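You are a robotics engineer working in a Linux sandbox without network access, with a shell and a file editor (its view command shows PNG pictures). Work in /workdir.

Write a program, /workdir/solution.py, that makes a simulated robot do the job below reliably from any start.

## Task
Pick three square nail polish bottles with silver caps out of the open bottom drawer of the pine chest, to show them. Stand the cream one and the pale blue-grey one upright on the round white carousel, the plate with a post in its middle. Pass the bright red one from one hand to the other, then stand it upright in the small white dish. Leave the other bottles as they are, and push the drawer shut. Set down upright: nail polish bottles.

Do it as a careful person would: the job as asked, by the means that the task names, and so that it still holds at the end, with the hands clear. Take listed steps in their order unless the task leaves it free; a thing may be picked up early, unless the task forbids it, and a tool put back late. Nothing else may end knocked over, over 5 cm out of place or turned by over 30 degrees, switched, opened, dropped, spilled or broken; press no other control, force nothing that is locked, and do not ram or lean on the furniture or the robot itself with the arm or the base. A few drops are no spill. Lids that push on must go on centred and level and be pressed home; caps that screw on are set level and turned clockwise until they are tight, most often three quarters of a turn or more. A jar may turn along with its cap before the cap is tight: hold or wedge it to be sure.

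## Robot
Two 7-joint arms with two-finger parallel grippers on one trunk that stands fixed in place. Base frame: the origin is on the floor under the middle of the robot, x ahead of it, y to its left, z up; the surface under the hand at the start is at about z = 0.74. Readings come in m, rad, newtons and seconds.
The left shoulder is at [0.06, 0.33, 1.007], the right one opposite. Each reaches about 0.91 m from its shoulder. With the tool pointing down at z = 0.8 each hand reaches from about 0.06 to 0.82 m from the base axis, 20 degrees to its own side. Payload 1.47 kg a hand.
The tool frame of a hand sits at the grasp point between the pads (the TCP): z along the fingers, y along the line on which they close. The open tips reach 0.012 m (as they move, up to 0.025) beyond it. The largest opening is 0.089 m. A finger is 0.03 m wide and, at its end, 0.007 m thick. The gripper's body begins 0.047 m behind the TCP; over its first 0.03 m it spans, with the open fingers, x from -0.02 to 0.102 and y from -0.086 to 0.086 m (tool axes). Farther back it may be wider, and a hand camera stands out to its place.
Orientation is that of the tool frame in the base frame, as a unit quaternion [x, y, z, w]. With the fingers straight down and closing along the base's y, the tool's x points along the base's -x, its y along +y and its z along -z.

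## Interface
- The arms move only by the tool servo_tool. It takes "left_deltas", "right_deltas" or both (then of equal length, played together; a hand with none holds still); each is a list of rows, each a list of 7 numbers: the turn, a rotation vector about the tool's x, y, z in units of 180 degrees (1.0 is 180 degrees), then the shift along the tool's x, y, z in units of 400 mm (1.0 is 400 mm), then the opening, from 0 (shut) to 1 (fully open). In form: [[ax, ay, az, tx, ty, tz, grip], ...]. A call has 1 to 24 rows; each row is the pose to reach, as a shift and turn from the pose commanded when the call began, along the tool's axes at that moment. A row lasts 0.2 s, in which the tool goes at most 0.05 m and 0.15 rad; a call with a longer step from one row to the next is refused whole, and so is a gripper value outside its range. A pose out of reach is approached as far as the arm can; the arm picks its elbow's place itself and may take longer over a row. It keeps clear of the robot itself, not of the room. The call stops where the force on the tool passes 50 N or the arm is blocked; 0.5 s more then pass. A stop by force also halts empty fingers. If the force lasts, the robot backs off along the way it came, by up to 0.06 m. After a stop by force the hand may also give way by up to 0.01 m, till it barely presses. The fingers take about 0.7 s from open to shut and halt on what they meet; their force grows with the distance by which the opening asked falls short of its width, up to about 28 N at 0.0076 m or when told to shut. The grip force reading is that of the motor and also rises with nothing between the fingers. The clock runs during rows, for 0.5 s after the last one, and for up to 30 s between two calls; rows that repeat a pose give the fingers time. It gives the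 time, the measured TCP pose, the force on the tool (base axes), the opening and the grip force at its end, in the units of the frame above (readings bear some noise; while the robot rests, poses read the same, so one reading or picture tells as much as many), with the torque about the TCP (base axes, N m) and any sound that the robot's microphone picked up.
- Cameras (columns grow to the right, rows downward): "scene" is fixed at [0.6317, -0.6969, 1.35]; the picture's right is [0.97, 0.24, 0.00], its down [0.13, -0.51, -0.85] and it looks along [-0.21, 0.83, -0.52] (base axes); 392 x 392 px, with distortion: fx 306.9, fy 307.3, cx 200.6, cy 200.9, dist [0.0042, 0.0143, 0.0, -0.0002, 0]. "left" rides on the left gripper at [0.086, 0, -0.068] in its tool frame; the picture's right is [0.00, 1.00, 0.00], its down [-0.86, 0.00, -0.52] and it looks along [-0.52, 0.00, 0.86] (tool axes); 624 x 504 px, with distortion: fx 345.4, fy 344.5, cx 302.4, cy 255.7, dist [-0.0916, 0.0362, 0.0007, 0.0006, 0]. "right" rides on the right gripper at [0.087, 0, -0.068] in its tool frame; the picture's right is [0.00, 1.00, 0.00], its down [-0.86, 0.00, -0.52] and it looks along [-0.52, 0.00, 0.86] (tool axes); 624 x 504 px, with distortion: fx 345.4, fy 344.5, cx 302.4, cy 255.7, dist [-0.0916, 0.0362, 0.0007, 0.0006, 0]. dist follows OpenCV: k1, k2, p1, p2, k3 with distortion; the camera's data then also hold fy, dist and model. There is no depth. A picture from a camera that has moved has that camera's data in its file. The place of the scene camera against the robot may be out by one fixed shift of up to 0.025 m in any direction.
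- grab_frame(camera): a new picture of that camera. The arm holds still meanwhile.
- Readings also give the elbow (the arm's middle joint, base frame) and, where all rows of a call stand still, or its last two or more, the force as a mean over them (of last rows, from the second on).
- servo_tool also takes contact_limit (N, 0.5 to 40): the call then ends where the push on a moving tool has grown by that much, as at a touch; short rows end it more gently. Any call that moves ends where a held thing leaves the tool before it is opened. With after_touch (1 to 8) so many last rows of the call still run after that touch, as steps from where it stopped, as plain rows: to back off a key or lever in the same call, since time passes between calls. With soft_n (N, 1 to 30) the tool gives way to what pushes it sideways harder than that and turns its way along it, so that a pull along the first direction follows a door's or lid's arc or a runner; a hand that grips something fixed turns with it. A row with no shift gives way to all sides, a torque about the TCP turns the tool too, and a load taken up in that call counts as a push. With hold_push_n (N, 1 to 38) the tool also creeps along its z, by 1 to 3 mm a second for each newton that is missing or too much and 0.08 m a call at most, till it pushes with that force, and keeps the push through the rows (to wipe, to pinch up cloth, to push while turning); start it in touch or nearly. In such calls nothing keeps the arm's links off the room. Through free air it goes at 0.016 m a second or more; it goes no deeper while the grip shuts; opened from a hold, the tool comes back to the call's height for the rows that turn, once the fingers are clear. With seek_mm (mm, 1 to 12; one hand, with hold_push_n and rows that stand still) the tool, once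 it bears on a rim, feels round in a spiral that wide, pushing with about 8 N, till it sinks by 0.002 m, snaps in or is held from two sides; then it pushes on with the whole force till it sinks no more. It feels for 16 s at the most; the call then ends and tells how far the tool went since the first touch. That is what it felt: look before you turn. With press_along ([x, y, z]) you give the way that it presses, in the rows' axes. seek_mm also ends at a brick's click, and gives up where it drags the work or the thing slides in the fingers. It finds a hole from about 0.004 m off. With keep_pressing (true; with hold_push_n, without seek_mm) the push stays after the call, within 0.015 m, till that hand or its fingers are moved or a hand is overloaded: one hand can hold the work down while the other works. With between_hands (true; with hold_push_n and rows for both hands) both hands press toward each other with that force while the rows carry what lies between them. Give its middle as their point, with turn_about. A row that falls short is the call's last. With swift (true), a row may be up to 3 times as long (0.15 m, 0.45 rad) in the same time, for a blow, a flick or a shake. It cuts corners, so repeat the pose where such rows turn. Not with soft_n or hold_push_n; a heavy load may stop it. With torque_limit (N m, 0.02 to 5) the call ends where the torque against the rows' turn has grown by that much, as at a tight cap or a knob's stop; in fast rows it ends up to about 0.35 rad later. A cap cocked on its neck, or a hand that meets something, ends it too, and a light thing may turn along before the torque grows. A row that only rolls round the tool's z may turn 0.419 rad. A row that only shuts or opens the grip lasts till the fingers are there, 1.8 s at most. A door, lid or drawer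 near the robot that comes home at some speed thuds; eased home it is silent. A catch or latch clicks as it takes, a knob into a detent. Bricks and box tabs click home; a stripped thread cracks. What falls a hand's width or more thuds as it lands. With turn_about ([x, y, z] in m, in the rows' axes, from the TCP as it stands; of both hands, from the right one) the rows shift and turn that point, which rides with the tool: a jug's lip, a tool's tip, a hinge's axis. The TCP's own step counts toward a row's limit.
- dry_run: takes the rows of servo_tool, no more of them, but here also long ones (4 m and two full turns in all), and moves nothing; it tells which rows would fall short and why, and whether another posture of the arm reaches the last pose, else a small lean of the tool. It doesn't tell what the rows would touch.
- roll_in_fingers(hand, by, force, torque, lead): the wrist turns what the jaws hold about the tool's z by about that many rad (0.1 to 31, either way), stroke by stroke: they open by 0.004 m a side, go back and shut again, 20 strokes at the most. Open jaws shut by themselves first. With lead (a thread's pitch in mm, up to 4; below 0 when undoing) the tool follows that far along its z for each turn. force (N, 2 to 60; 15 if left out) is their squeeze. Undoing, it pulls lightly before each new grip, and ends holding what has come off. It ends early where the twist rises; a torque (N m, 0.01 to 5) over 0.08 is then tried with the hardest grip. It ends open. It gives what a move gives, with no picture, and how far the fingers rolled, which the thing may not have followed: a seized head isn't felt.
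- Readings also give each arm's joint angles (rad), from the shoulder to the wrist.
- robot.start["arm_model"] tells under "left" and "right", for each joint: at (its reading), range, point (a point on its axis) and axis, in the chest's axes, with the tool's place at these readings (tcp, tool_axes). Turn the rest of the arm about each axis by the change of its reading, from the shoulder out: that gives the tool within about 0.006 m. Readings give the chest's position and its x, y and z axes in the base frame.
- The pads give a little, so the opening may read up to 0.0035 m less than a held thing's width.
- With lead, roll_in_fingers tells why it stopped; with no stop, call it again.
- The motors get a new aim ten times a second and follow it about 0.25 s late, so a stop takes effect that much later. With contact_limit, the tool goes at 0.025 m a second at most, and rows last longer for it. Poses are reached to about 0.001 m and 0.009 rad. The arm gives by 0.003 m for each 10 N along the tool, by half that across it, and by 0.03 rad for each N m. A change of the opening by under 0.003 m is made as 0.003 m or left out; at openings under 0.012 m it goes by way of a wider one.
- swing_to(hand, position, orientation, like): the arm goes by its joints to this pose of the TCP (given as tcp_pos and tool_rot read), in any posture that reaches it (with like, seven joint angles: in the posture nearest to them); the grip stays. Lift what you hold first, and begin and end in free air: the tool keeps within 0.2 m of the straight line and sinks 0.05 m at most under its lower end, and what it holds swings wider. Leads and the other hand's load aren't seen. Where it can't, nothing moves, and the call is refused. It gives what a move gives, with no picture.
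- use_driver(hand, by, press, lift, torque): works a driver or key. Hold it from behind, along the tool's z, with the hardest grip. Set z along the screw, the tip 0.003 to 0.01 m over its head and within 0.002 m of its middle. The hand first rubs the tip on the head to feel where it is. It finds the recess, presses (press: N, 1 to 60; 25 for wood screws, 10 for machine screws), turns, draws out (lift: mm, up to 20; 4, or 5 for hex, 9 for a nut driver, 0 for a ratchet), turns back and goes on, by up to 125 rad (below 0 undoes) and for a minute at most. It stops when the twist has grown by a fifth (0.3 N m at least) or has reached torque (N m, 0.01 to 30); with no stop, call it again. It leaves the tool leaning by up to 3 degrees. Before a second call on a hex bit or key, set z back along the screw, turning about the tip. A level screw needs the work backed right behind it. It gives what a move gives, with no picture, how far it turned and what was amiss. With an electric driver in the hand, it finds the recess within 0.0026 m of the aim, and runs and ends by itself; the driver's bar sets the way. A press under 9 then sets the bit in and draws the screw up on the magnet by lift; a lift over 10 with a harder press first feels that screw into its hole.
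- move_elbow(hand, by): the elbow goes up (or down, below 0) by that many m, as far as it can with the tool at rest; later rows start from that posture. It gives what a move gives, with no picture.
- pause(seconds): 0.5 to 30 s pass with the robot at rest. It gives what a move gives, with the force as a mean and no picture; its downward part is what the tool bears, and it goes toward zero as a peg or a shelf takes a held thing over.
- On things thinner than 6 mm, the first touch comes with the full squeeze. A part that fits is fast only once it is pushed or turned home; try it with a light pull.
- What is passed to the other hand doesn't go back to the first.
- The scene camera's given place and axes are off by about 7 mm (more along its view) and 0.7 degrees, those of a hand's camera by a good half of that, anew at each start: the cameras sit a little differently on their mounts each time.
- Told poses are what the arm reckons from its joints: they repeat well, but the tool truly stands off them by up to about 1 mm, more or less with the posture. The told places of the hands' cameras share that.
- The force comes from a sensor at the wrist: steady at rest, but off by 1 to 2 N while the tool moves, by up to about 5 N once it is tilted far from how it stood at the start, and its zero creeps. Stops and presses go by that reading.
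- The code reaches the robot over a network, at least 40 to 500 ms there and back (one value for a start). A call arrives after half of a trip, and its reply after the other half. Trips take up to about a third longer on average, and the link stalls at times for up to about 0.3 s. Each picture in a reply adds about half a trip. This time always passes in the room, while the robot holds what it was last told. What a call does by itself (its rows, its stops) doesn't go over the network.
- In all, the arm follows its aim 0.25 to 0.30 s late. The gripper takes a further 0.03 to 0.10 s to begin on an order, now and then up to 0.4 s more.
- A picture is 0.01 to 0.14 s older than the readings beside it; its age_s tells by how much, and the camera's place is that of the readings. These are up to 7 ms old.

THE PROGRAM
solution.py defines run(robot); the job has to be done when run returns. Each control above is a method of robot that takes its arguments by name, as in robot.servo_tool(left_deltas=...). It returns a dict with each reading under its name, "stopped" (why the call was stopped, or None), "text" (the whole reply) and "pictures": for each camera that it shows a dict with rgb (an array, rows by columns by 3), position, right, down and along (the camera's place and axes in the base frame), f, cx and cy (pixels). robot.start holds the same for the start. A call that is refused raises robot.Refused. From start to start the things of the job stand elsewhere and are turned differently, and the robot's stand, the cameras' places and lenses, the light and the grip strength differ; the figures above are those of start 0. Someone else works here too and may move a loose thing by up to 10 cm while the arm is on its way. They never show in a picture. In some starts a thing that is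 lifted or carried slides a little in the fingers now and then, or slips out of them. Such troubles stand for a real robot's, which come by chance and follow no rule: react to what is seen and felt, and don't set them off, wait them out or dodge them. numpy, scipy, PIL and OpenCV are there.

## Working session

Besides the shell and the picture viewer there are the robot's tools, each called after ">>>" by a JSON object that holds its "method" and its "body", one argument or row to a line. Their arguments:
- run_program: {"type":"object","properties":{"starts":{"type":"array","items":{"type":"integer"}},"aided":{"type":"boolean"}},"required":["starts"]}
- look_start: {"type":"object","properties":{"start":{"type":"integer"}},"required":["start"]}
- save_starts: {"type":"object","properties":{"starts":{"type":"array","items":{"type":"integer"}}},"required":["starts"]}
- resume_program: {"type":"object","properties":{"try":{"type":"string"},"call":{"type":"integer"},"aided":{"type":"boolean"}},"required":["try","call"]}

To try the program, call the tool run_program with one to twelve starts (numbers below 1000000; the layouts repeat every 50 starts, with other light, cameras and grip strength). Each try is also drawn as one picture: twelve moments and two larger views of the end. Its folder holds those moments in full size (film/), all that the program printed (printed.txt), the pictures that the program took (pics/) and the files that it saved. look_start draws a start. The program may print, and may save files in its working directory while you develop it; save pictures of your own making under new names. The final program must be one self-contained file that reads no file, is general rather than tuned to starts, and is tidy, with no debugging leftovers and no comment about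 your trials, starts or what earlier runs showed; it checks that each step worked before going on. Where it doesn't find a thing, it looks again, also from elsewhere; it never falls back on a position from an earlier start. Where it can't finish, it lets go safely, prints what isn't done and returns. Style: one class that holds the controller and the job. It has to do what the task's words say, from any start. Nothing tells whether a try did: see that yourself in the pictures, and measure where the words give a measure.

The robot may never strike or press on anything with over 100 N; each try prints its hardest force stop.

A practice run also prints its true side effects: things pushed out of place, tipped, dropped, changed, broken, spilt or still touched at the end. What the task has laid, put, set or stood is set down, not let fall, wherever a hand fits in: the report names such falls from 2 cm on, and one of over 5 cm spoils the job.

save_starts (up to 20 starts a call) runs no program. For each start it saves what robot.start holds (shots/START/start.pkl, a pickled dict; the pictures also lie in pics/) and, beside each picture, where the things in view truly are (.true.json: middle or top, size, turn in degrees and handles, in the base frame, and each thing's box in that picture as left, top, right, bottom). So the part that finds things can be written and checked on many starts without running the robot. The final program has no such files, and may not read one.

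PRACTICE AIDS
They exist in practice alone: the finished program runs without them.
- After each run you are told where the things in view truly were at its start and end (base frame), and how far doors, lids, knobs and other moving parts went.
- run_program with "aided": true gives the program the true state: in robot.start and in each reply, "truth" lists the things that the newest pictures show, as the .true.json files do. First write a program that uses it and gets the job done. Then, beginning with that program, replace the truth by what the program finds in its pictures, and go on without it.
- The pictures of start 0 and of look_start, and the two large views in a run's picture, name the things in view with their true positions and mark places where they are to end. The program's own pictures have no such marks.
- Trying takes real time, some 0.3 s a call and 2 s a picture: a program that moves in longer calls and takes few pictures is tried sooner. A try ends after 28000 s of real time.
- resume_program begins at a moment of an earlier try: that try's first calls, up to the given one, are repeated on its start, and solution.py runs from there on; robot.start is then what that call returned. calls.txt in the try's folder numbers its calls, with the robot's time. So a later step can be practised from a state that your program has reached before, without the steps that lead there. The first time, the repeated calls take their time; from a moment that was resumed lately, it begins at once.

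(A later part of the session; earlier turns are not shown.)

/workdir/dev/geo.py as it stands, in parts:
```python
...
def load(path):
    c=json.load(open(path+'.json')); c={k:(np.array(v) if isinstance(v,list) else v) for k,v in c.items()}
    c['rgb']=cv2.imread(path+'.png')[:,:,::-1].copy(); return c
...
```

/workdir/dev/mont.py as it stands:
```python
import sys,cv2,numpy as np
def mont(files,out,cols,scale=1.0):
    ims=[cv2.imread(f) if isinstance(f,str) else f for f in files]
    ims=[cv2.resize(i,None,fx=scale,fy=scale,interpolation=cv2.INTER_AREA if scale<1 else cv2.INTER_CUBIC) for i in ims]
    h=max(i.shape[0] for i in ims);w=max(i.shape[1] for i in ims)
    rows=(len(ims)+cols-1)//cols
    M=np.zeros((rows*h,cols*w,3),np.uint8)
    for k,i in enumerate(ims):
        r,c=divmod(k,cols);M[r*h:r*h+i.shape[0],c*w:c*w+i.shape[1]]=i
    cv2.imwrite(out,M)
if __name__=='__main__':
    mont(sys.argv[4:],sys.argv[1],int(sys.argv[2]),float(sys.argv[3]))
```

```bash
cd /workdir; cat > dev/base.py <<'E'
import numpy as np, json, pickle, time
from scipy.spatial.transform import Rotation as Rot, Slerp
import cv2
UP=np.array([0,0,1.])
def tool(tilt=0., yaw=0., spin=0.):
    R0 = Rot.from_quat([0, 1, 0, 0])
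    return (Rot.from_euler('z', yaw, degrees=True) * Rot.from_euler('y', -tilt, degrees=True) * R0 * Rot.from_euler('z', spin, degrees=True))

class Dev:
    def __init__(s, robot):
        s.r = robot; s.st = dict(robot.start); s.grip = {h: min(1, s.st[h+'_width']/0.0887) for h in ('left','right')}
        s.cmd={h:s.pose(h) for h in s.grip}; s.n=0; s.truth=robot.start.get('truth')
    def upd(s, rep):
        s.st.update(rep); s.truth=rep.get('truth',s.truth); return rep
    def pose(s, h):
        return np.array(s.st[h+'_tcp_pos']), Rot.from_quat(s.st[h+'_tool_rot'])
    def send(s,h,poses,**kw):
        p0,R0=s.cmd[h]
        rows=[list((R0.inv()*R).as_rotvec()/np.pi)+list(R0.inv().apply(p-p0)/0.4)+[s.grip[h]] for p,R in poses]
        rep=s.upd(s.r.servo_tool(**{h+'_deltas':rows},**kw))
        p1,R1=s.pose(h); p,R=poses[-1]
        e=np.linalg.norm(p1-p); a=(R1.inv()*R).magnitude()
        ok=not rep['stopped'] and e<0.005 and a<0.04
        s.cmd[h]=(p,R) if ok else (p1,R1)
        print('%5.1f'%rep['time_s'],h,np.round(p,3),'err',np.round((p1-p)*1000,1),round(np.degrees(a),1),rep['stopped'],'F',rep.get(h+'_ft_force'),'T',rep.get(h+'_torque'),'w',rep.get(h+'_width'),rep.get(h+'_finger_force'),[l for l in rep['text'].split('\n') if not l.startswith(('left_','right_','chest','time_s'))])
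        return ok
    def move(s,h,p,R=None,g=None,step=0.035,astep=0.12,**kw):
        if g is not None: s.grip[h]=g
        p0,R0=s.cmd[h]; p=np.array(p,float); R=R0 if R is None else R
        rv=(R0.inv()*R).as_rotvec()
        n=int(max(1,np.ceil(np.linalg.norm(p-p0)/step),np.ceil(np.linalg.norm(rv)/astep)))
        w=np.array([0.4]+[1]*n+[0.4]) if n>1 else np.ones(1); f=np.cumsum(w)/w.sum()
        poses=[(p0+t*(p-p0),R0*Rot.from_rotvec(rv*t)) for t in f]
        for k in range(0,len(poses),24):
            if not s.send(h,poses[k:k+24],**kw): return False
        return True
    def jaws(s,h,w):
        s.grip[h]=min(1,w/0.0887); s.send(h,[s.cmd[h]])
    def look(s, cam, name=None):
        rep = s.upd(s.r.grab_frame(camera=cam)); s.n += 1
        rep['st']={k:v for k,v in s.st.items() if k.startswith(('left','right','time'))}
        pickle.dump(rep, open(f'look{s.n:02d}_{name or ""}_{cam}.pkl','wb'))
        return rep
E
cat > dev/e4.py <<'E'
def run(robot):
    d = Dev(robot); T=robot.start['truth']
    get=lambda n:[t for t in T if t['name']==n]
    H=np.array(get('bottom drawer')[0]['handles'][0]); car=np.array(get('polish carousel')[0]['top']); dish=np.array(get('trinket dish')[0]['centre'])
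    B=[np.array([*t['centre'][:2],t['foot_top_z'][1]+0.0225]) for t in get('nail polish bottle')[:3]]
    L,Rr='left','right'
    d.move(Rr,[0.30,-0.30,1.10])
    d.move(L,[0.30,car[1]-0.1,1.10]); d.look(L,'table')
    d.move(L,[H[0]+0.14,H[1]+0.09,1.0],tool(0)); d.look(L,'survey')
    d.move(L,[H[0]+0.17,H[1]+0.11,0.96],tool(5)); d.look(L,'survey')
    for i,b in enumerate(B):
        R=tool([20,25,30][i]); e=0.015
        tcp=b-R.apply([0,0,0.025-e])+[-0.002,0,0]
        d.move(L,[tcp[0]-0.05,tcp[1],0.99],R,g=0.026/0.0887)
        d.move(L,tcp+[-0.015,0,0.045],R); d.look(L,'hover')
        d.move(L,tcp+[0,0,0.03],R); d.look(L,'hover2')
        d.move(L,tcp,step=0.005,contact_limit=5)
        d.jaws(L,0); d.look(L,'held')
        d.move(L,tcp+[0,0,0.06],step=0.008); d.look(L,'lift')
        d.move(L,tcp+[-0.03,0,0.145]); d.look(L,'lift2')
        drop=tcp[2]-0.801; off=tcp-b
        if i<2:
            goal=car+[-0.03,0.038*(1 if i==0 else -1),0]
            at=np.r_[goal[:2]+off[:2],goal[2]+drop]
            d.move(L,[at[0],at[1],tcp[2]+0.145]); d.look(L,'over')
            d.move(L,at+[0,0,0.02]); d.look(L,'low'); d.look('scene')
            d.move(L,at-[0,0,0.005],step=0.003,contact_limit=3)
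            d.jaws(L,0.035)
            d.move(L,d.cmd[L][0]+[0,0,0.05],step=0.015); d.look(L,'placed')
            d.move(L,[at[0],at[1],1.0])
        else:
            foot=np.array([0.34,-0.04,0.84]); Y=Rot.from_euler('z',-90,degrees=True)
            d.move(L,[0.36,0.05,tcp[2]+0.145],Rot.from_euler('z',-45,degrees=True)*R)
            at=np.r_[foot[:2]+Y.apply(off)[:2],foot[2]+drop]
            d.move(L,at,Y*R)
            R2=tool(38,90); g=foot+[0,0,0.024]; t2=g-R2.apply([0,0,0.025-0.011])
            d.move(Rr,t2+[0,-0.10,0.10],R2,g=0.06/0.0887); d.look(Rr,'ho0'); d.look('scene')
            d.move(Rr,t2+[0,-0.06,0.0],R2); d.look(Rr,'ho1'); d.look(L,'ho1')
            d.move(Rr,t2,step=0.01,contact_limit=5); d.look(Rr,'ho2'); d.look('scene')
            d.jaws(Rr,0); d.jaws(L,0.04)
            d.move(L,at+(Y*R).apply([0,0,-0.06]),step=0.015); d.look(Rr,'ho3')
            d.move(L,[0.35,0.2,1.05],tool(20,-30))
            Y2=Rot.from_euler('z',-30,degrees=True)
            at=np.r_[dish[:2],0.751]+Y2.apply(t2-foot)
            d.move(Rr,at+[0,0,0.09],Y2*R2); d.look(Rr,'dish')
            d.move(Rr,at+[0,0,0.015]); d.look(Rr,'dish2'); d.look('scene')
            d.move(Rr,at-[0,0,0.005],step=0.003,contact_limit=3)
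            d.jaws(Rr,0.05)
            d.move(Rr,d.cmd[Rr][0]+(Y2*R2).apply([0,0,-0.05]),step=0.015); d.look(Rr,'placed')
            d.move(Rr,d.cmd[Rr][0]+[0,0,0.15]); d.move(Rr,[0.30,-0.30,1.10],tool(0,0))
    R=tool(50); tip=np.array([H[0]+0.021-0.0096,H[1]+0.06,0.885]); t=tip-R.apply([0,0,0.025])
    d.move(L,t+[-0.04,0,0.12],R,g=0); d.move(L,t+[-0.02,0,0]); d.look(L,'push')
    d.move(L,t+[0.01,0,0],step=0.003,contact_limit=2)
    for x in (0.08,0.16,0.24): d.move(L,t+[x,0,0],step=0.006)
    d.move(L,t+[0.27,0,0],step=0.002,contact_limit=10); d.look(L,'shut')
    d.move(L,d.cmd[L][0]+[-0.12,0,0.1],tool(30),g=1); d.look(L,'end'); d.look('scene')
E
cat dev/base.py dev/e4.py > solution.py
```

```text
(no output)
```

>>> {"method": "run_program", "body": {
  "starts": [0],
  "aided": true
}}

```text
start 0: the program ran to its end; ended at 174 s after 102 calls; force stops 0; side effects: none; picture: runs/006_start0/film.png
truly, at the start (base frame, m): nail polish bottle middle [0.766, 0.074, 0.827], turned -78.0 degrees; polish carousel top [0.41, 0.15, 0.758], turned -90.0 degrees; nail polish bottle middle [0.802, 0.066, 0.828], turned -84.0 degrees; nail polish bottle middle [0.789, 0.025, 0.828], turned -90.0 degrees; trinket dish middle [0.352, -0.157, 0.752], turned 10.0 degrees; bottom drawer middle [0.743, -0.048, 0.831], slid to 0.253 (shut 0.0, open 0.27); carousel plate middle [0.41, 0.15, 0.767], turned to -0.0 degrees (shut 0.0, open 360.0); brush cap middle [0.617, -0.079, 0.84], turned -94.0 degrees; brush cap middle [0.62, -0.035, 0.84], turned -94.0 degrees; brush cap middle [0.625, 0.044, 0.84], turned -94.0 degrees; brush cap middle [0.645, -0.071, 0.84], turned -94.0 degrees; brush cap middle [0.645, -0.162, 0.836], turned -60.0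 degrees; brush cap middle [0.623, 0.011, 0.84], turned -94.0 degrees; brush cap middle [0.646, -0.043, 0.84], turned -94.0 degrees; nail polish bottle middle [0.617, -0.079, 0.826], turned -94.0 degrees; brush cap middle [0.652, 0.075, 0.84], turned -94.0 degrees
truly, at the end (base frame, m): nail polish bottle middle [0.38, 0.189, 0.784], turned -77.0 degrees; polish carousel top [0.41, 0.15, 0.758], turned -89.0 degrees; nail polish bottle middle [0.381, 0.112, 0.785], turned -84.0 degrees; nail polish bottle middle [0.354, -0.155, 0.774], turned 167.0 degrees; trinket dish middle [0.352, -0.157, 0.752], turned 10.0 degrees; bottom drawer middle [0.996, -0.048, 0.831], slid to -0.0 (shut 0.0, open 0.27); middle drawer middle [0.996, -0.048, 0.985], slid to 0.0 (shut 0.0, open 0.27); brush cap middle [0.354, -0.155, 0.791], turned 167.0 degrees; buffing block middle [0.63, 0.24, 0.752], turned -86.0 degrees; top drawer middle [0.996, -0.048, 1.139], slid to 0.0 (shut 0.0, open 0.27); brush cap middle [0.381, 0.112, 0.801], turned -84.0 degrees; brush cap middle [0.67, -0.295, 0.78], turned -90.0 degrees; swatch plate middle [0.55, 0.24, 0.745], turned -90.0 degrees; brush cap middle [0.74, -0.295, 0.78], turned -90.0 degrees; carousel plate middle [0.41, 0.15, 0.767], turned to 0.8 degrees (shut 0.0, open 360.0); top coat bottle middle [0.67, -0.295, 0.765], turned -90.0 degrees
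truly, parts that move: bottom drawer slides from 0 (shut) to 270 (open) mm: 253 at the start, -0 to 253 on the way, -0 at the end; carousel plate turns from 0 (shut) to 360 (open) degrees: -0 at the start, -0 to 0.9 on the way, 0.8 at the end; middle drawer slides from 0 (shut) to 270 (open) mm: 0 at the start, 0 to 0 on the way, 0 at the end; top drawer slides from 0 (shut) to 270 (open) mm: 0 at the start, 0 to 0 on the way, 0 at the end
 the tool's z of: [5.934, -1.745]"]
142.7 right [ 0.333 -0.19   0.975] err [-0.7 -0.2  0.3] 0.1 None F [0.5, -0.8, -1.8] T [0.23, -0.02, 0.06] w 0.0499 0.1 ["right joints allow a turn about the tool's z of: [5.061, -2.094]"]
146.2 right [ 0.3 -0.3  1.1] err [-0.4  0.6  0.3] 0.3 None F [0.0, 0.1, 0.4] T [-0.01, 0.01, 0.0] w 0.0499 0.2 ["right joints allow a turn about the tool's z of: [3.665, -2.967]"]
149.2 left [0.507 0.012 1.021] err [-1.4 -1.1  1.3] 0.5 None F [-0.3, -0.5, 0.2] T [0.04, 0.0, 0.07] w 0.0 22.0 ["left joints allow a turn about the tool's z of: [1.571, -4.538]"]
151.2 left [0.527 0.012 0.901] err [-1.5 -0.9  0.6] 0.5 None F [-0.7, -0.5, 0.2] T [0.04, -0.05, 0.07] w 0.0 21.7 ["left joints allow a turn about the tool's z of: [1.92, -4.887]"]
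154.8 left [0.557 0.012 0.901] err [-7.4 -1.5  1.6] 0.5 stopped in row 12 (left hand): the force on the tool changed by as much as was asked; the commanded pose now lies on the row's line, as far along as the tool got F [-0.7, -0.6, 0.2] T [0.04, -0.04, 0.07] w 0.0 21.6 ["left joints allow a turn about the tool's z of: [1.92, -4.887]", "stopped in row 12 (left hand): the force on the tool changed by as much as was asked; the commanded pose now lies on the row's line, as far along as the tool got"]
158.7 left [0.627 0.012 0.901] err [-5.7 -1.4  1.3] 0.0 None F [-11.9, 4.7, 4.5] T [0.05, -0.08, 0.2] w 0.0 21.5 ["left joints allow a turn about the tool's z of: [1.745, -4.887]"]
163.0 left [0.707 0.012 0.901] err [-0.1 -1.7  1.1] 0.2 None F [-12.2, 2.5, 4.3] T [0.05, -0.11, 0.15] w 0.0 21.9 ["left joints allow a turn about the tool's z of: [1.571, -5.061]"]
167.1 left [0.787 0.012 0.901] err [ 1.3 -1.4  1.3] 0.2 None F [-11.8, 2.4, 4.3] T [0.06, -0.08, 0.15] w 0.0 21.6 ["left joints allow a turn about the tool's z of: [1.222, -5.236]"]
170.3 left [0.817 0.012 0.901] err [-14.5  -1.1   0.2] 0.1 stopped in row 12 (left hand): the force on the tool changed by as much as was asked; the commanded pose now lies on the row's line, as far along as the tool got F [-2.1, 0.4, 0.3] T [0.05, -0.05, 0.09] w 0.0 21.7 ["left joints allow a turn about the tool's z of: [1.222, -5.236]", "stopped in row 12 (left hand): the force on the tool changed by as much as was asked; the commanded pose now lies on the row's line, as far along as the tool got"]
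173.0 left [0.683 0.011 1.001] err [0.5 0.1 0.6] 0.2 None F [-0.4, 0.0, 0.3] T [-0.01, -0.04, 0.0] w 0.0887 0.0 ["left joints allow a turn about the tool's z of: [1.047, -5.061]"]
```

```bash
cd /workdir; sed -E 's/\["(left|right) joints allow.*//; s/; the commanded pose now lies on the row.s line, as far along as the tool got//; s/the force on the tool changed by as much as was asked/TOUCH/' runs/006_start0/printed.txt | cut -c1-170 | head -52; ls runs/006_start0/*.pkl | xargs -n1 basename | tr '\n' ' '
```

```text
  2.3 right [ 0.3 -0.3  1.1] err [ 0.3  0.3 -0.1] 0.1 None F [0.1, 0.0, -0.1] T [0.01, 0.01, 0.0] w 0.0887 0.1 
  4.4 left [0.3  0.05 1.1 ] err [-0.3 -0.7 -0.4] 0.1 None F [0.1, 0.0, 0.1] T [0.0, 0.02, 0.01] w 0.0887 0.0 
  8.4 left [0.695 0.042 1.   ] err [-21.8   1.    4.4] 0.0 None F [-0.4, 0.2, -0.5] T [-0.03, -0.04, 0.0] w 0.0887 0.0 ['left hand out of reach, approached as far as the 
 11.2 left [0.725 0.062 0.96 ] err [-1.8  0.7 -0.3] 0.2 None F [0.0, -0.5, 0.1] T [0.06, 0.01, 0.01] w 0.0887 0.1 
 13.4 left [0.711 0.074 0.99 ] err [ 10.6  -9.2 -21.5] 10.9 None F [-0.2, 0.0, 0.2] T [0.0, -0.03, 0.0] w 0.026 0.1 ['left hand out of reach, approached as far as the arm
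 14.5 left [0.746 0.074 0.93 ] err [-22.4  -9.   37.3] 10.5 None F [-0.3, -0.5, -0.2] T [0.07, -0.04, 0.02] w 0.026 0.1 ['left hand out of reach, approached as far as the
 16.2 left [0.761 0.074 0.915] err [-29.5  -8.4  45.3] 9.5 None F [-0.3, -0.4, 0.0] T [0.05, -0.04, 0.02] w 0.026 0.0 ['left hand out of reach, approached as far as the a
 21.3 left [0.761 0.074 0.885] err [ 0.5 -0.2  0.7] 0.0 None F [-0.1, -0.6, 0.8] T [0.07, 0.02, 0.01] w 0.026 0.0 
 22.6 left [0.761 0.074 0.885] err [ 0.4 -0.7  0.8] 0.1 None F [-0.2, -0.1, 2.4] T [0.06, 0.0, 0.02] w 0.0183 27.8 
 26.1 left [0.761 0.074 0.945] err [-2.   0.4 -0.1] 0.2 None F [-0.2, -0.2, -0.3] T [0.03, -0.02, 0.01] w 0.0183 27.9 
 28.4 left [0.731 0.074 1.03 ] err [  0.4   0.3 -10. ] 0.1 None F [-0.1, -0.2, -0.6] T [0.04, -0.01, 0.0] w 0.0183 27.4 ['left hand out of reach, approached as far as the
 32.5 left [0.375 0.188 1.03 ] err [ 0.4  0.6 -0.5] 0.1 None F [0.1, -0.1, -0.2] T [0.01, 0.02, 0.01] w 0.0183 27.5 
 35.2 left [0.375 0.188 0.862] err [-0.1  0.8 -0.7] 0.1 None F [0.1, -0.1, -0.2] T [0.01, 0.03, 0.01] w 0.0183 27.9 
 39.0 left [0.375 0.188 0.837] err [1.3 0.3 5.4] 0.1 stopped in row 10 (left hand): TOUCH F [0.0, -0.3, 0.5] T [0.02, 0.02, 0.01] w 0.0183 28.0 
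 40.3 left [0.376 0.188 0.842] err [0. 0. 0.] 0.1 None F [0.1, -0.2, 0.4] T [0.03, 0.03, 0.01] w 0.0353 0.1 
 42.4 left [0.376 0.188 0.892] err [-1.  -0.2 -0. ] 0.0 None F [-0.2, -0.2, 0.1] T [0.05, -0.01, 0.01] w 0.0353 0.0 
 45.0 left [0.375 0.188 1.   ] err [-0.6 -0.3  0.2] 0.0 None F [-0.1, -0.4, -0.3] T [0.06, -0.03, 0.02] w 0.0353 0.0 
 48.6 left [0.746 0.066 0.99 ] err [-1.   0.4  0.2] 0.4 None F [-0.1, 0.2, 0.5] T [-0.03, 0.01, -0.01] w 0.026 0.1 
 50.3 left [0.781 0.066 0.931] err [-0.8 -0.2  1. ] 0.2 None F [0.0, -0.5, 0.6] T [0.06, 0.03, 0.03] w 0.026 0.1 
 52.6 left [0.796 0.066 0.916] err [-0.7  0.3  1.1] 0.2 None F [-0.5, -0.2, 0.3] T [0.03, -0.04, 0.02] w 0.026 0.0 
 56.5 left [0.796 0.066 0.886] err [-1.   0.5  0.3] 0.2 None F [-0.2, -0.6, 0.6] T [0.07, 0.02, 0.05] w 0.026 0.1 
 57.8 left [0.796 0.066 0.886] err [-1.   0.4  0.6] 0.2 None F [-0.2, -0.6, 0.3] T [0.05, -0.01, 0.05] w 0.0183 28.2 
 61.0 left [0.796 0.066 0.946] err [-1.1  0.5  1. ] 0.2 None F [-0.3, 0.0, 0.0] T [-0.01, 0.01, 0.0] w 0.0183 28.5 
 63.3 left [0.766 0.066 1.031] err [-0.8 -0.2  0.9] 0.2 None F [-0.3, -0.3, -0.5] T [0.03, -0.03, 0.03] w 0.0183 27.8 
 67.5 left [0.374 0.112 1.031] err [-1.2  0.5 -0.1] 0.2 None F [-0.4, -0.4, -0.6] T [0.06, -0.06, 0.04] w 0.0183 27.9 
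 70.2 left [0.374 0.112 0.863] err [-0.6  0.4  0.1] 0.2 None F [-0.3, -0.4, -0.3] T [0.07, -0.01, 0.05] w 0.0183 28.0 
 74.1 left [0.374 0.112 0.838] err [ 0.2 -0.2  5.5] 0.2 stopped in row 11 (left hand): TOUCH F [0.0, -0.3, 0.6] T [0.0, 0.03, 0.03] w 0.0183 27.4 
 75.3 left [0.374 0.112 0.843] err [-1.2 -0.1  0. ] 0.0 None F [0.2, -0.3, 0.4] T [0.04, 0.04, 0.03] w 0.0353 0.1 
 77.4 left [0.374 0.112 0.893] err [-1.2  0.4  0.4] 0.1 None F [-0.4, -0.4, 0.3] T [0.05, -0.04, 0.03] w 0.0353 0.0 
 79.9 left [0.374 0.112 1.   ] err [-1.   0.6 -0.2] 0.0 None F [-0.4, -0.8, 0.3] T [0.11, -0.03, 0.06] w 0.0353 0.1 
 83.4 left [0.732 0.025 0.99 ] err [-0.9 -0.7  0.4] 0.3 None F [-0.5, -0.2, 0.6] T [0.01, -0.04, 0.02] w 0.026 0.0 
 85.4 left [0.767 0.025 0.93 ] err [-0.8 -1.7  0.3] 0.2 None F [-0.1, -0.5, 0.4] T [0.05, 0.0, 0.05] w 0.026 0.0 
 87.0 left [0.782 0.025 0.915] err [-1.1 -1.  -0.4] 0.2 None F [-0.5, 0.0, 0.1] T [0.0, -0.05, 0.01] w 0.026 0.0 
 90.2 left [0.782 0.025 0.885] err [-1.  -1.3  0.2] 0.1 None F [-0.3, -0.3, 0.4] T [0.04, -0.02, 0.04] w 0.026 0.0 
 91.5 left [0.782 0.025 0.885] err [-1.  -1.2  0.1] 0.2 None F [-0.1, -0.2, 0.4] T [0.03, 0.0, 0.03] w 0.0189 28.5 
 94.8 left [0.782 0.025 0.945] err [-1.3 -1.   0.6] 0.2 None F [-0.2, -0.2, -0.2] T [0.01, 0.01, 0.02] w 0.0189 28.2 
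 97.3 left [0.752 0.025 1.03 ] err [-1.1 -1.4  0.6] 0.2 None F [-0.3, -0.7, -0.6] T [0.07, -0.03, 0.06] w 0.0189 28.1 
101.4 left [0.36 0.05 1.03] err [-1.7  0.4 -1.1] 0.3 None F [-0.4, 0.1, -1.0] T [-0.02, -0.07, 0.03] w 0.0189 27.9 
104.1 left [ 0.34  -0.033  0.924] err [-1.6 -0.2 -0.5] 0.2 None F [0.1, 0.4, -1.6] T [-0.11, 0.02, 0.0] w 0.0183 28.0 
107.8 right [ 0.34  -0.149  0.975] err [ -6.2 -23.2  20.3] 15.6 None F [0.9, -1.3, -1.3] T [0.27, 0.11, 0.09] w 0.0601 0.0 ['right hand out of reach, approached as far as
109.8 right [ 0.34  -0.109  0.875] err [ -6.8 -62.  118.5] 15.7 None F [0.7, -1.3, -1.0] T [0.24, 0.09, 0.07] w 0.0601 0.0 ['right hand out of reach, approached as far as
118.5 right [ 0.34  -0.049  0.875] err [0.  0.3 0.3] 0.0 None F [0.7, -1.2, -1.0] T [0.24, 0.09, 0.07] w 0.0601 0.0 
121.4 right [ 0.34  -0.049  0.875] err [-0.3  0.6  0.6] 0.3 None F [-1.8, -1.4, -0.4] T [0.24, 0.06, 0.09] w 0.0357 27.7 
122.7 left [ 0.34  -0.033  0.924] err [ 0.2  0.6 -0.3] 0.4 None F [3.9, 0.4, -1.9] T [-0.06, 0.0, 0.06] w 0.04 0.0 
125.0 left [ 0.34  -0.003  0.976] err [-1.6  0.1  0.4] 0.5 None F [0.3, 0.4, -0.6] T [-0.12, 0.04, -0.01] w 0.04 0.1 
128.5 left [0.35 0.2  1.05] err [-0.7  0.4  0.6] 0.5 None F [-0.4, 0.3, 0.2] T [-0.04, -0.05, 0.0] w 0.04 0.0 
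130.6 right [ 0.348 -0.164  0.876] err [-0.5  0.8 -0.2] 0.3 None F [0.5, -0.8, -2.2] T [0.21, 0.0, 0.08] w 0.0357 27.2 
133.1 right [ 0.348 -0.164  0.801] err [ 0.9 -0.1 -0.4] 0.3 None F [0.6, -0.7, -1.5] T [0.2, 0.02, 0.08] w 0.0357 27.0 
136.6 right [ 0.348 -0.164  0.781] err [0.9 0.8 4.3] 0.3 stopped in row 9 (right hand): TOUCH F [0.4, -0.8, -0.5] T [0.2, 0.03, 0.08] w 0.0353 26.3 
137.9 right [ 0.349 -0.164  0.785] err [ 0.  -0.1  0. ] 0.0 None F [0.6, -0.7, -1.4] T [0.2, 0.01, 0.08] w 0.0499 0.1 
140.0 right [ 0.333 -0.19   0.825] err [-0.6 -0.6  0.1] 0.1 None F [0.3, -0.6, -1.6] T [0.21, -0.02, 0.05] w 0.0499 0.0 
142.7 right [ 0.333 -0.19   0.975] err [-0.7 -0.2  0.3] 0.1 None F [0.5, -0.8, -1.8] T [0.23, -0.02, 0.06] w 0.0499 0.1 
look01_table_left.pkl look02_survey_left.pkl look03_survey_left.pkl look04_hover_left.pkl look05_hover2_left.pkl look06_held_left.pkl look07_lift_left.pkl look08_lift2_left.pkl look09_over_left.pkl look10_low_left.pkl look11__scene.pkl look12_placed_left.pkl look13_hover_left.pkl look14_hover2_left.pkl look15_held_left.pkl look16_lift_left.pkl look17_lift2_left.pkl look18_over_left.pkl look19_low_left.pkl look20__scene.pkl look21_placed_left.pkl look22_hover_left.pkl look23_hover2_left.pkl look24_held_left.pkl look25_lift_left.pkl look26_lift2_left.pkl look27_ho0_right.pkl look28__scene.pkl look29_ho1_right.pkl look30_ho1_left.pkl look31_ho2_right.pkl look32__scene.pkl look33_ho3_right.pkl look34_dish_right.pkl look35_dish2_right.pkl look36__scene.pkl look37_placed_right.pkl look38_push_left.pkl look39_shut_left.pkl look40_end_left.pkl look41__scene.pkl 
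```

View /workdir/runs/006_start0/film.png

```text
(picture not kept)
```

```bash
cd /workdir; cat > dev/pk.py <<'E'
import sys,pickle,cv2,os; sys.path.insert(0,'/workdir/dev')
from mont import mont
ims=[]
for f in sys.argv[3:]:
    r=pickle.load(open(f,'rb')); im=list(r['pictures'].values())[0]['rgb'][:,:,::-1].copy()
    cv2.putText(im,os.path.basename(f)[4:-4],(5,15),0,0.55,(0,255,255),1); ims.append(im)
mont(ims,'/tmp/m1.png',int(sys.argv[1]),float(sys.argv[2]))
E
cd runs/006_start0; python3 ../../dev/pk.py 3 1 look{14,15,17,18,19,21,30,31,34}*; python3 - <<'E'
import pickle,glob
for f in sorted(glob.glob('look*.pkl'))[22:37]:
    r=pickle.load(open(f,'rb')); t=[t for t in r['truth'] if t['name']=='nail polish bottle'][2]; print(f,t['centre'],t['yaw'],t['tilt'],t['foot_top_z'])
E
```

```text
look23_hover2_left.pkl [0.789, 0.025, 0.828] -90.0 0 [0.801, 0.854]
look24_held_left.pkl [0.789, 0.024, 0.828] -90.0 1 [0.801, 0.855]
look25_lift_left.pkl [0.789, 0.024, 0.888] -90.0 1 [0.862, 0.915]
look26_lift2_left.pkl [0.759, 0.024, 0.973] -90.0 1 [0.946, 1.0]
look27_ho0_right.pkl [0.339, -0.041, 0.866] -180.0 1 [0.84, 0.893]
look28__scene.pkl [0.339, -0.041, 0.866] -180.0 1 [0.84, 0.893]
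look29_ho1_right.pkl [0.339, -0.041, 0.866] -180.0 1 [0.84, 0.893]
look30_ho1_left.pkl [0.339, -0.041, 0.866] -180.0 1 [0.84, 0.893]
look31_ho2_right.pkl [0.339, -0.041, 0.866] -180.0 1 [0.84, 0.893]
look32__scene.pkl [0.339, -0.041, 0.866] -180.0 1 [0.84, 0.893]
look33_ho3_right.pkl [0.34, -0.041, 0.866] -180.0 1 [0.839, 0.892]
look34_dish_right.pkl [0.351, -0.156, 0.867] 164.0 8 [0.838, 0.896]
look35_dish2_right.pkl [0.352, -0.157, 0.792] 164.0 8 [0.763, 0.821]
look36__scene.pkl [0.352, -0.157, 0.792] 164.0 8 [0.763, 0.821]
look37_placed_right.pkl [0.354, -0.155, 0.774] 167.0 0 [0.748, 0.801]
```

View /tmp/m1.png

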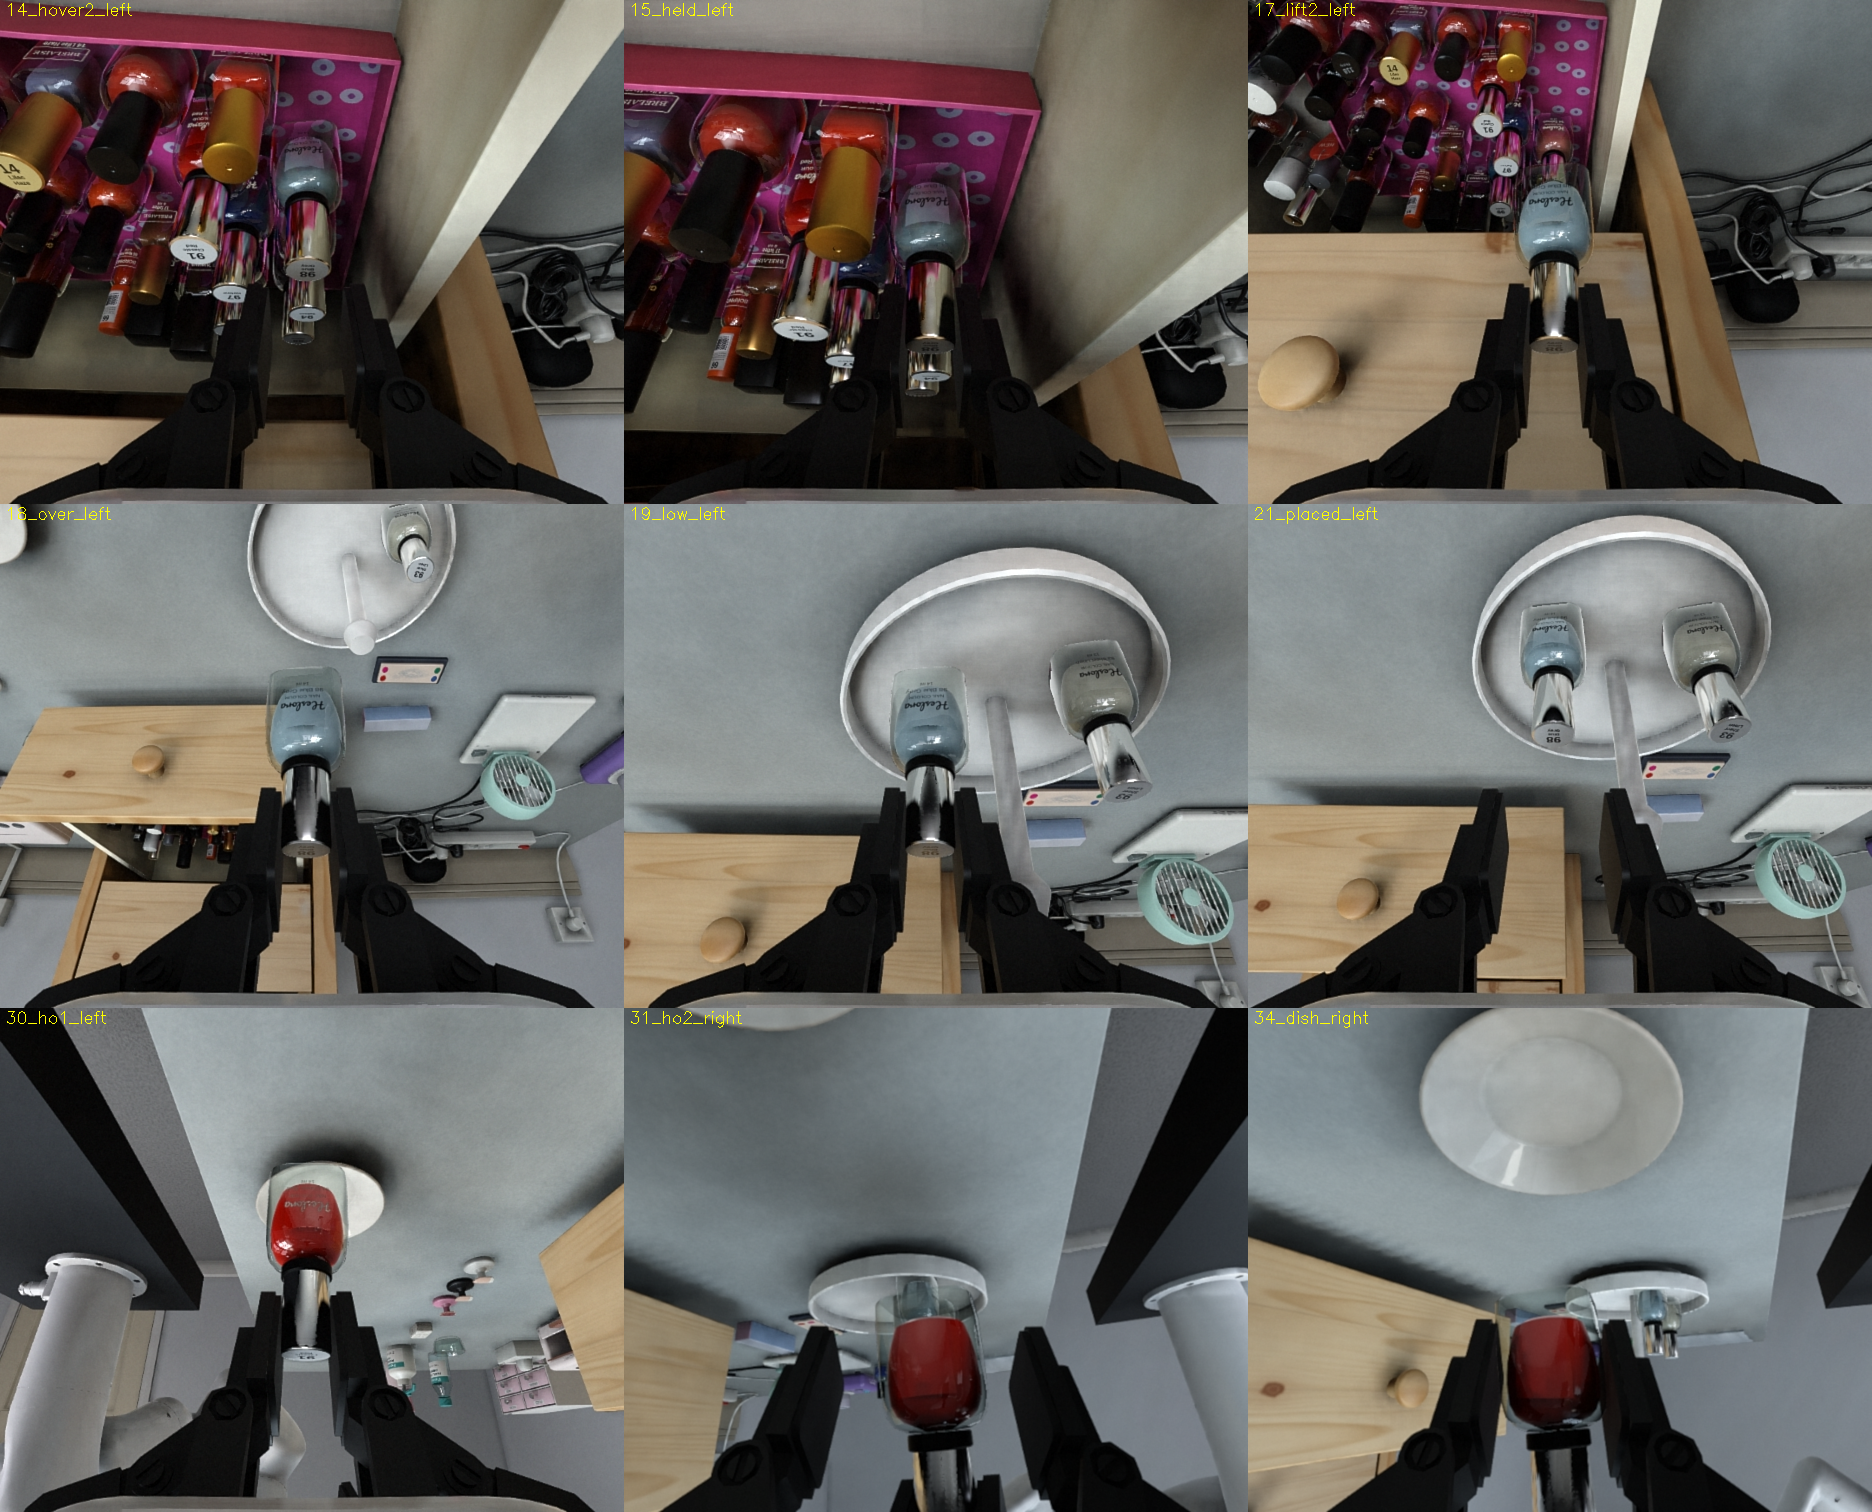

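```bash
cd /workdir/runs/006_start0; python3 - <<'E'
import pickle,glob,cv2,numpy as np,sys
sys.path.insert(0,'/workdir/dev')
from mont import mont
ims=[]
for n in (31,33,34,35,37,29):
    r=pickle.load(open(glob.glob(f'look{n}*')[0],'rb')); im=list(r['pictures'].values())[0]['rgb'][:,:,::-1]
    im=(255*(im/255.)**0.7).astype(np.uint8)
    im=im[244:504,180:440] if n not in(37,29) else (im[140:400,180:440] if n==37 else im[20:280,180:440])
    ims.append(cv2.resize(im,None,fx=2.3,fy=2.3,interpolation=cv2.INTER_CUBIC))
mont(ims,'/tmp/m1.png',3)
E
grep -o "left hand out of reach.*\|right hand out of reach.*" printed.txt | cut -c1-330
```

```text
left hand out of reach, approached as far as the arm can: row 13 (row 13: the arm is stretched; short by 0.01 m and 0.0 rad)', "left joints allow a turn about the tool's z of: [0.349, -5.76]"]
left hand out of reach, approached as far as the arm can: row 2 (row 2: joint 4 at its end (1 is at the shoulder); short by 0.004 m and 0.035 rad)', "left joints allow a turn about the tool's z of: [0.175, -5.76]"]
left hand out of reach, approached as far as the arm can: row 1 (row 1: joint 4 at its end (1 is at the shoulder); short by 0.004 m and 0.017 rad)', "left joints allow a turn about the tool's z of: [0.175, -5.76]"]
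left hand out of reach, approached as far as the arm can: row 2 (row 2: joint 4 at its end (1 is at the shoulder); short by 0.023 m and 0.07 rad)', "left joints allow a turn about the tool's z of: [0.175, -5.76]"]
left hand out of reach, approached as far as the arm can: row 5 (row 5: the arm is stretched; short by 0.01 m and 0.0 rad)', "left joints allow a turn about the tool's z of: [0.349, -5.934]"]
right hand out of reach, approached as far as the arm can: row 14 (row 14: joint 2, 7 at its end (1 is at the shoulder); short by 0.013 m and 0.122 rad)', "right joints allow a turn about the tool's z of: [6.283, 0.0]"]
right hand out of reach, approached as far as the arm can: row 1 (row 1: joint 2, 7 at its end (1 is at the shoulder); short by 0.009 m and 0.017 rad)', "right joints allow a turn about the tool's z of: [6.283, 0.0]"]
```

View /tmp/m1.png

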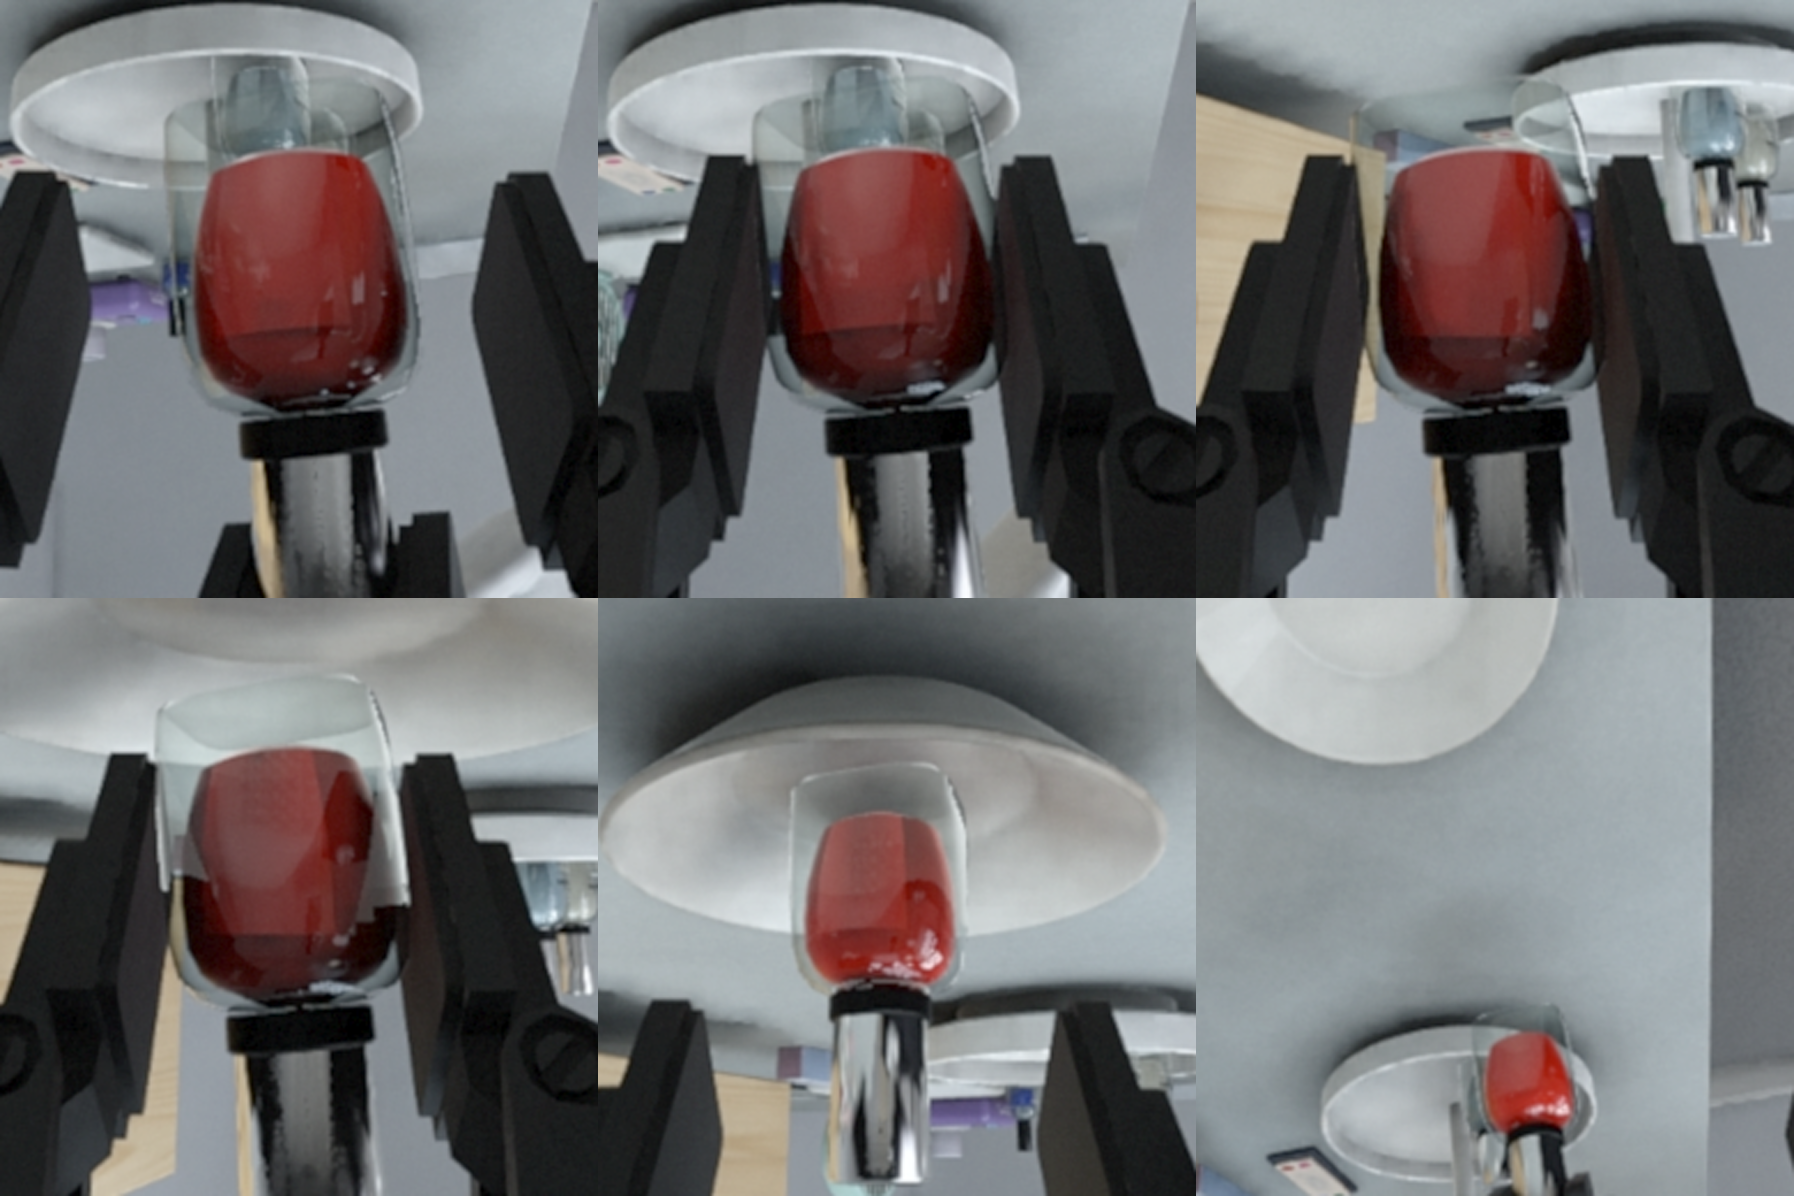

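```bash
cd /workdir/runs/006_start0; python3 - <<'E'
import pickle,glob
for f in sorted(glob.glob('look*.pkl')):
    r=pickle.load(open(f,'rb'))['st']; h='right' if 'right' in f else 'left'
    if 'scene' in f: continue
    print(f[4:-4].ljust(18),r[h+'_tcp_pos'],r[h+'_joint angles'],r[h+'_elbow'])
E
```

```text
01_table_left      [0.2997, 0.0493, 1.0996] [0.908, -0.361, -0.033, 2.021, -0.014, 1.484, -2.265] [0.0281, 0.3737, 1.3001]
02_survey_left     [0.6732, 0.043, 1.0044] [0.473, 0.998, -0.157, 0.421, 0.134, 1.726, -2.733] [0.308, 0.2119, 1.1218]
03_survey_left     [0.7232, 0.0627, 0.9597] [0.414, 1.133, -0.117, 0.328, 0.079, 1.6, -2.768] [0.326, 0.2202, 1.0842]
04_hover_left      [0.7232, 0.065, 0.9672] [0.4, 1.335, -0.058, -0.063, -0.01, 1.717, -2.752] [0.3349, 0.2171, 1.0239]
05_hover2_left     [0.7311, 0.0656, 0.9602] [0.4, 1.34, -0.063, -0.045, -0.016, 1.681, -2.754] [0.3349, 0.2181, 1.0229]
06_held_left       [0.761, 0.0733, 0.8857] [0.374, 1.419, -0.058, 0.04, -0.014, 1.511, -2.772] [0.338, 0.2241, 0.9999]
07_lift_left       [0.7586, 0.0744, 0.9448] [0.386, 1.119, -0.052, 0.426, -0.023, 1.426, -2.775] [0.3272, 0.2249, 1.088]
08_lift2_left      [0.731, 0.0743, 1.0199] [0.4, 1.026, -0.056, 0.37, -0.023, 1.576, -2.768] [0.3171, 0.2239, 1.1141]
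09_over_left       [0.375, 0.1886, 1.0294] [0.559, -0.595, -0.066, 2.44, -0.143, 1.14, -2.592] [-0.041, 0.3971, 1.2791]
10_low_left        [0.3745, 0.1888, 0.8612] [0.538, -0.358, -0.093, 2.782, -0.22, 0.562, -2.517] [0.0161, 0.362, 1.3001]
12_placed_left     [0.3749, 0.1881, 0.8923] [0.553, -0.436, -0.096, 2.738, -0.201, 0.684, -2.534] [-0.0031, 0.375, 1.295]
13_hover_left      [0.78, 0.0658, 0.9316] [0.443, 0.827, -0.093, 1.082, -0.129, 0.833, -2.676] [0.289, 0.2268, 1.167]
14_hover2_left     [0.7951, 0.0663, 0.9167] [0.426, 0.915, -0.086, 0.974, -0.126, 0.852, -2.686] [0.3019, 0.2249, 1.144]
15_held_left       [0.7948, 0.0664, 0.8862] [0.424, 0.937, -0.084, 1.021, -0.134, 0.782, -2.672] [0.3049, 0.2239, 1.138]
16_lift_left       [0.7947, 0.0665, 0.9466] [0.415, 0.902, -0.066, 0.909, -0.134, 0.929, -2.693] [0.3008, 0.2269, 1.1481]
17_lift2_left      [0.765, 0.0658, 1.0315] [0.459, 0.749, -0.106, 0.934, -0.105, 1.059, -2.709] [0.2752, 0.23, 1.1858]
18_over_left       [0.3726, 0.1125, 1.0305] [0.712, -0.588, 0.035, 2.512, -0.346, 0.92, -2.224] [-0.0309, 0.406, 1.28]
19_low_left        [0.3732, 0.1124, 0.8627] [0.529, -0.284, 0.127, 2.777, -0.668, 0.37, -1.887] [0.0291, 0.3411, 1.303]
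21_placed_left     [0.3728, 0.1122, 0.8935] [0.6, -0.377, 0.084, 2.759, -0.546, 0.473, -1.998] [0.009, 0.36, 1.299]
22_hover_left      [0.7662, 0.0233, 0.9305] [0.48, 0.792, -0.038, 1.178, -0.295, 0.719, -2.506] [0.279, 0.219, 1.175]
23_hover2_left     [0.7809, 0.024, 0.9148] [0.464, 0.869, -0.033, 1.089, -0.29, 0.728, -2.522] [0.2911, 0.2159, 1.156]
24_held_left       [0.781, 0.0238, 0.8853] [0.466, 0.899, -0.038, 1.122, -0.304, 0.667, -2.499] [0.295, 0.2139, 1.1478]
25_lift_left       [0.7807, 0.024, 0.9458] [0.456, 0.846, -0.012, 1.042, -0.291, 0.798, -2.538] [0.289, 0.219, 1.162]
26_lift2_left      [0.7509, 0.0236, 1.0308] [0.497, 0.686, -0.038, 1.072, -0.255, 0.927, -2.566] [0.26, 0.2241, 1.2]
27_ho0_right       [0.3338, -0.1718, 0.9953] [1.888, -2.016, -0.864, 2.625, -1.119, 1.728, -3.063] [0.1851, -0.583, 0.912]
29_ho1_right       [0.3332, -0.1706, 0.9935] [1.887, -2.016, -0.871, 2.63, -1.126, 1.723, -3.06] [0.1851, -0.583, 0.9111]
30_ho1_left        [0.3384, -0.0329, 0.924] [2.339, -1.424, -1.325, 2.428, -1.337, 1.098, -3.053] [0.2969, 0.5021, 1.0619]
31_ho2_right       [0.34, -0.0483, 0.8753] [1.986, -1.703, -1.431, 2.676, -1.55, 1.183, -2.92] [0.225, -0.576, 0.9761]
33_ho3_right       [0.3405, -0.0484, 0.8752] [1.984, -1.703, -1.431, 2.676, -1.55, 1.183, -2.925] [0.2251, -0.576, 0.9749]
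34_dish_right      [0.3472, -0.1637, 0.8758] [1.297, -1.662, -1.501, 2.972, -1.578, 1.005, -3.047] [0.031, -0.6252, 0.984]
35_dish2_right     [0.3486, -0.1646, 0.8006] [1.344, -1.487, -1.861, 2.932, -1.922, 0.766, -3.009] [0.0431, -0.627, 1.0169]
37_placed_right    [0.3326, -0.191, 0.8248] [1.344, -0.353, -1.677, 2.939, -1.71, -0.307, -2.813] [0.087, -0.445, 1.28]
38_push_left       [0.5257, 0.0111, 0.9017] [2.574, -0.881, -1.616, 2.264, -1.96, 1.276, -1.232] [0.2799, 0.4081, 1.192]
39_shut_left       [0.8027, 0.0109, 0.9013] [2.981, -1.265, -1.902, 1.222, -2.025, 0.991, -1.829] [0.3489, 0.327, 1.0791]
40_end_left        [0.6832, 0.011, 1.0019] [2.838, -1.042, -1.634, 1.417, -1.513, 1.36, -1.995] [0.319, 0.3561, 1.152]
```

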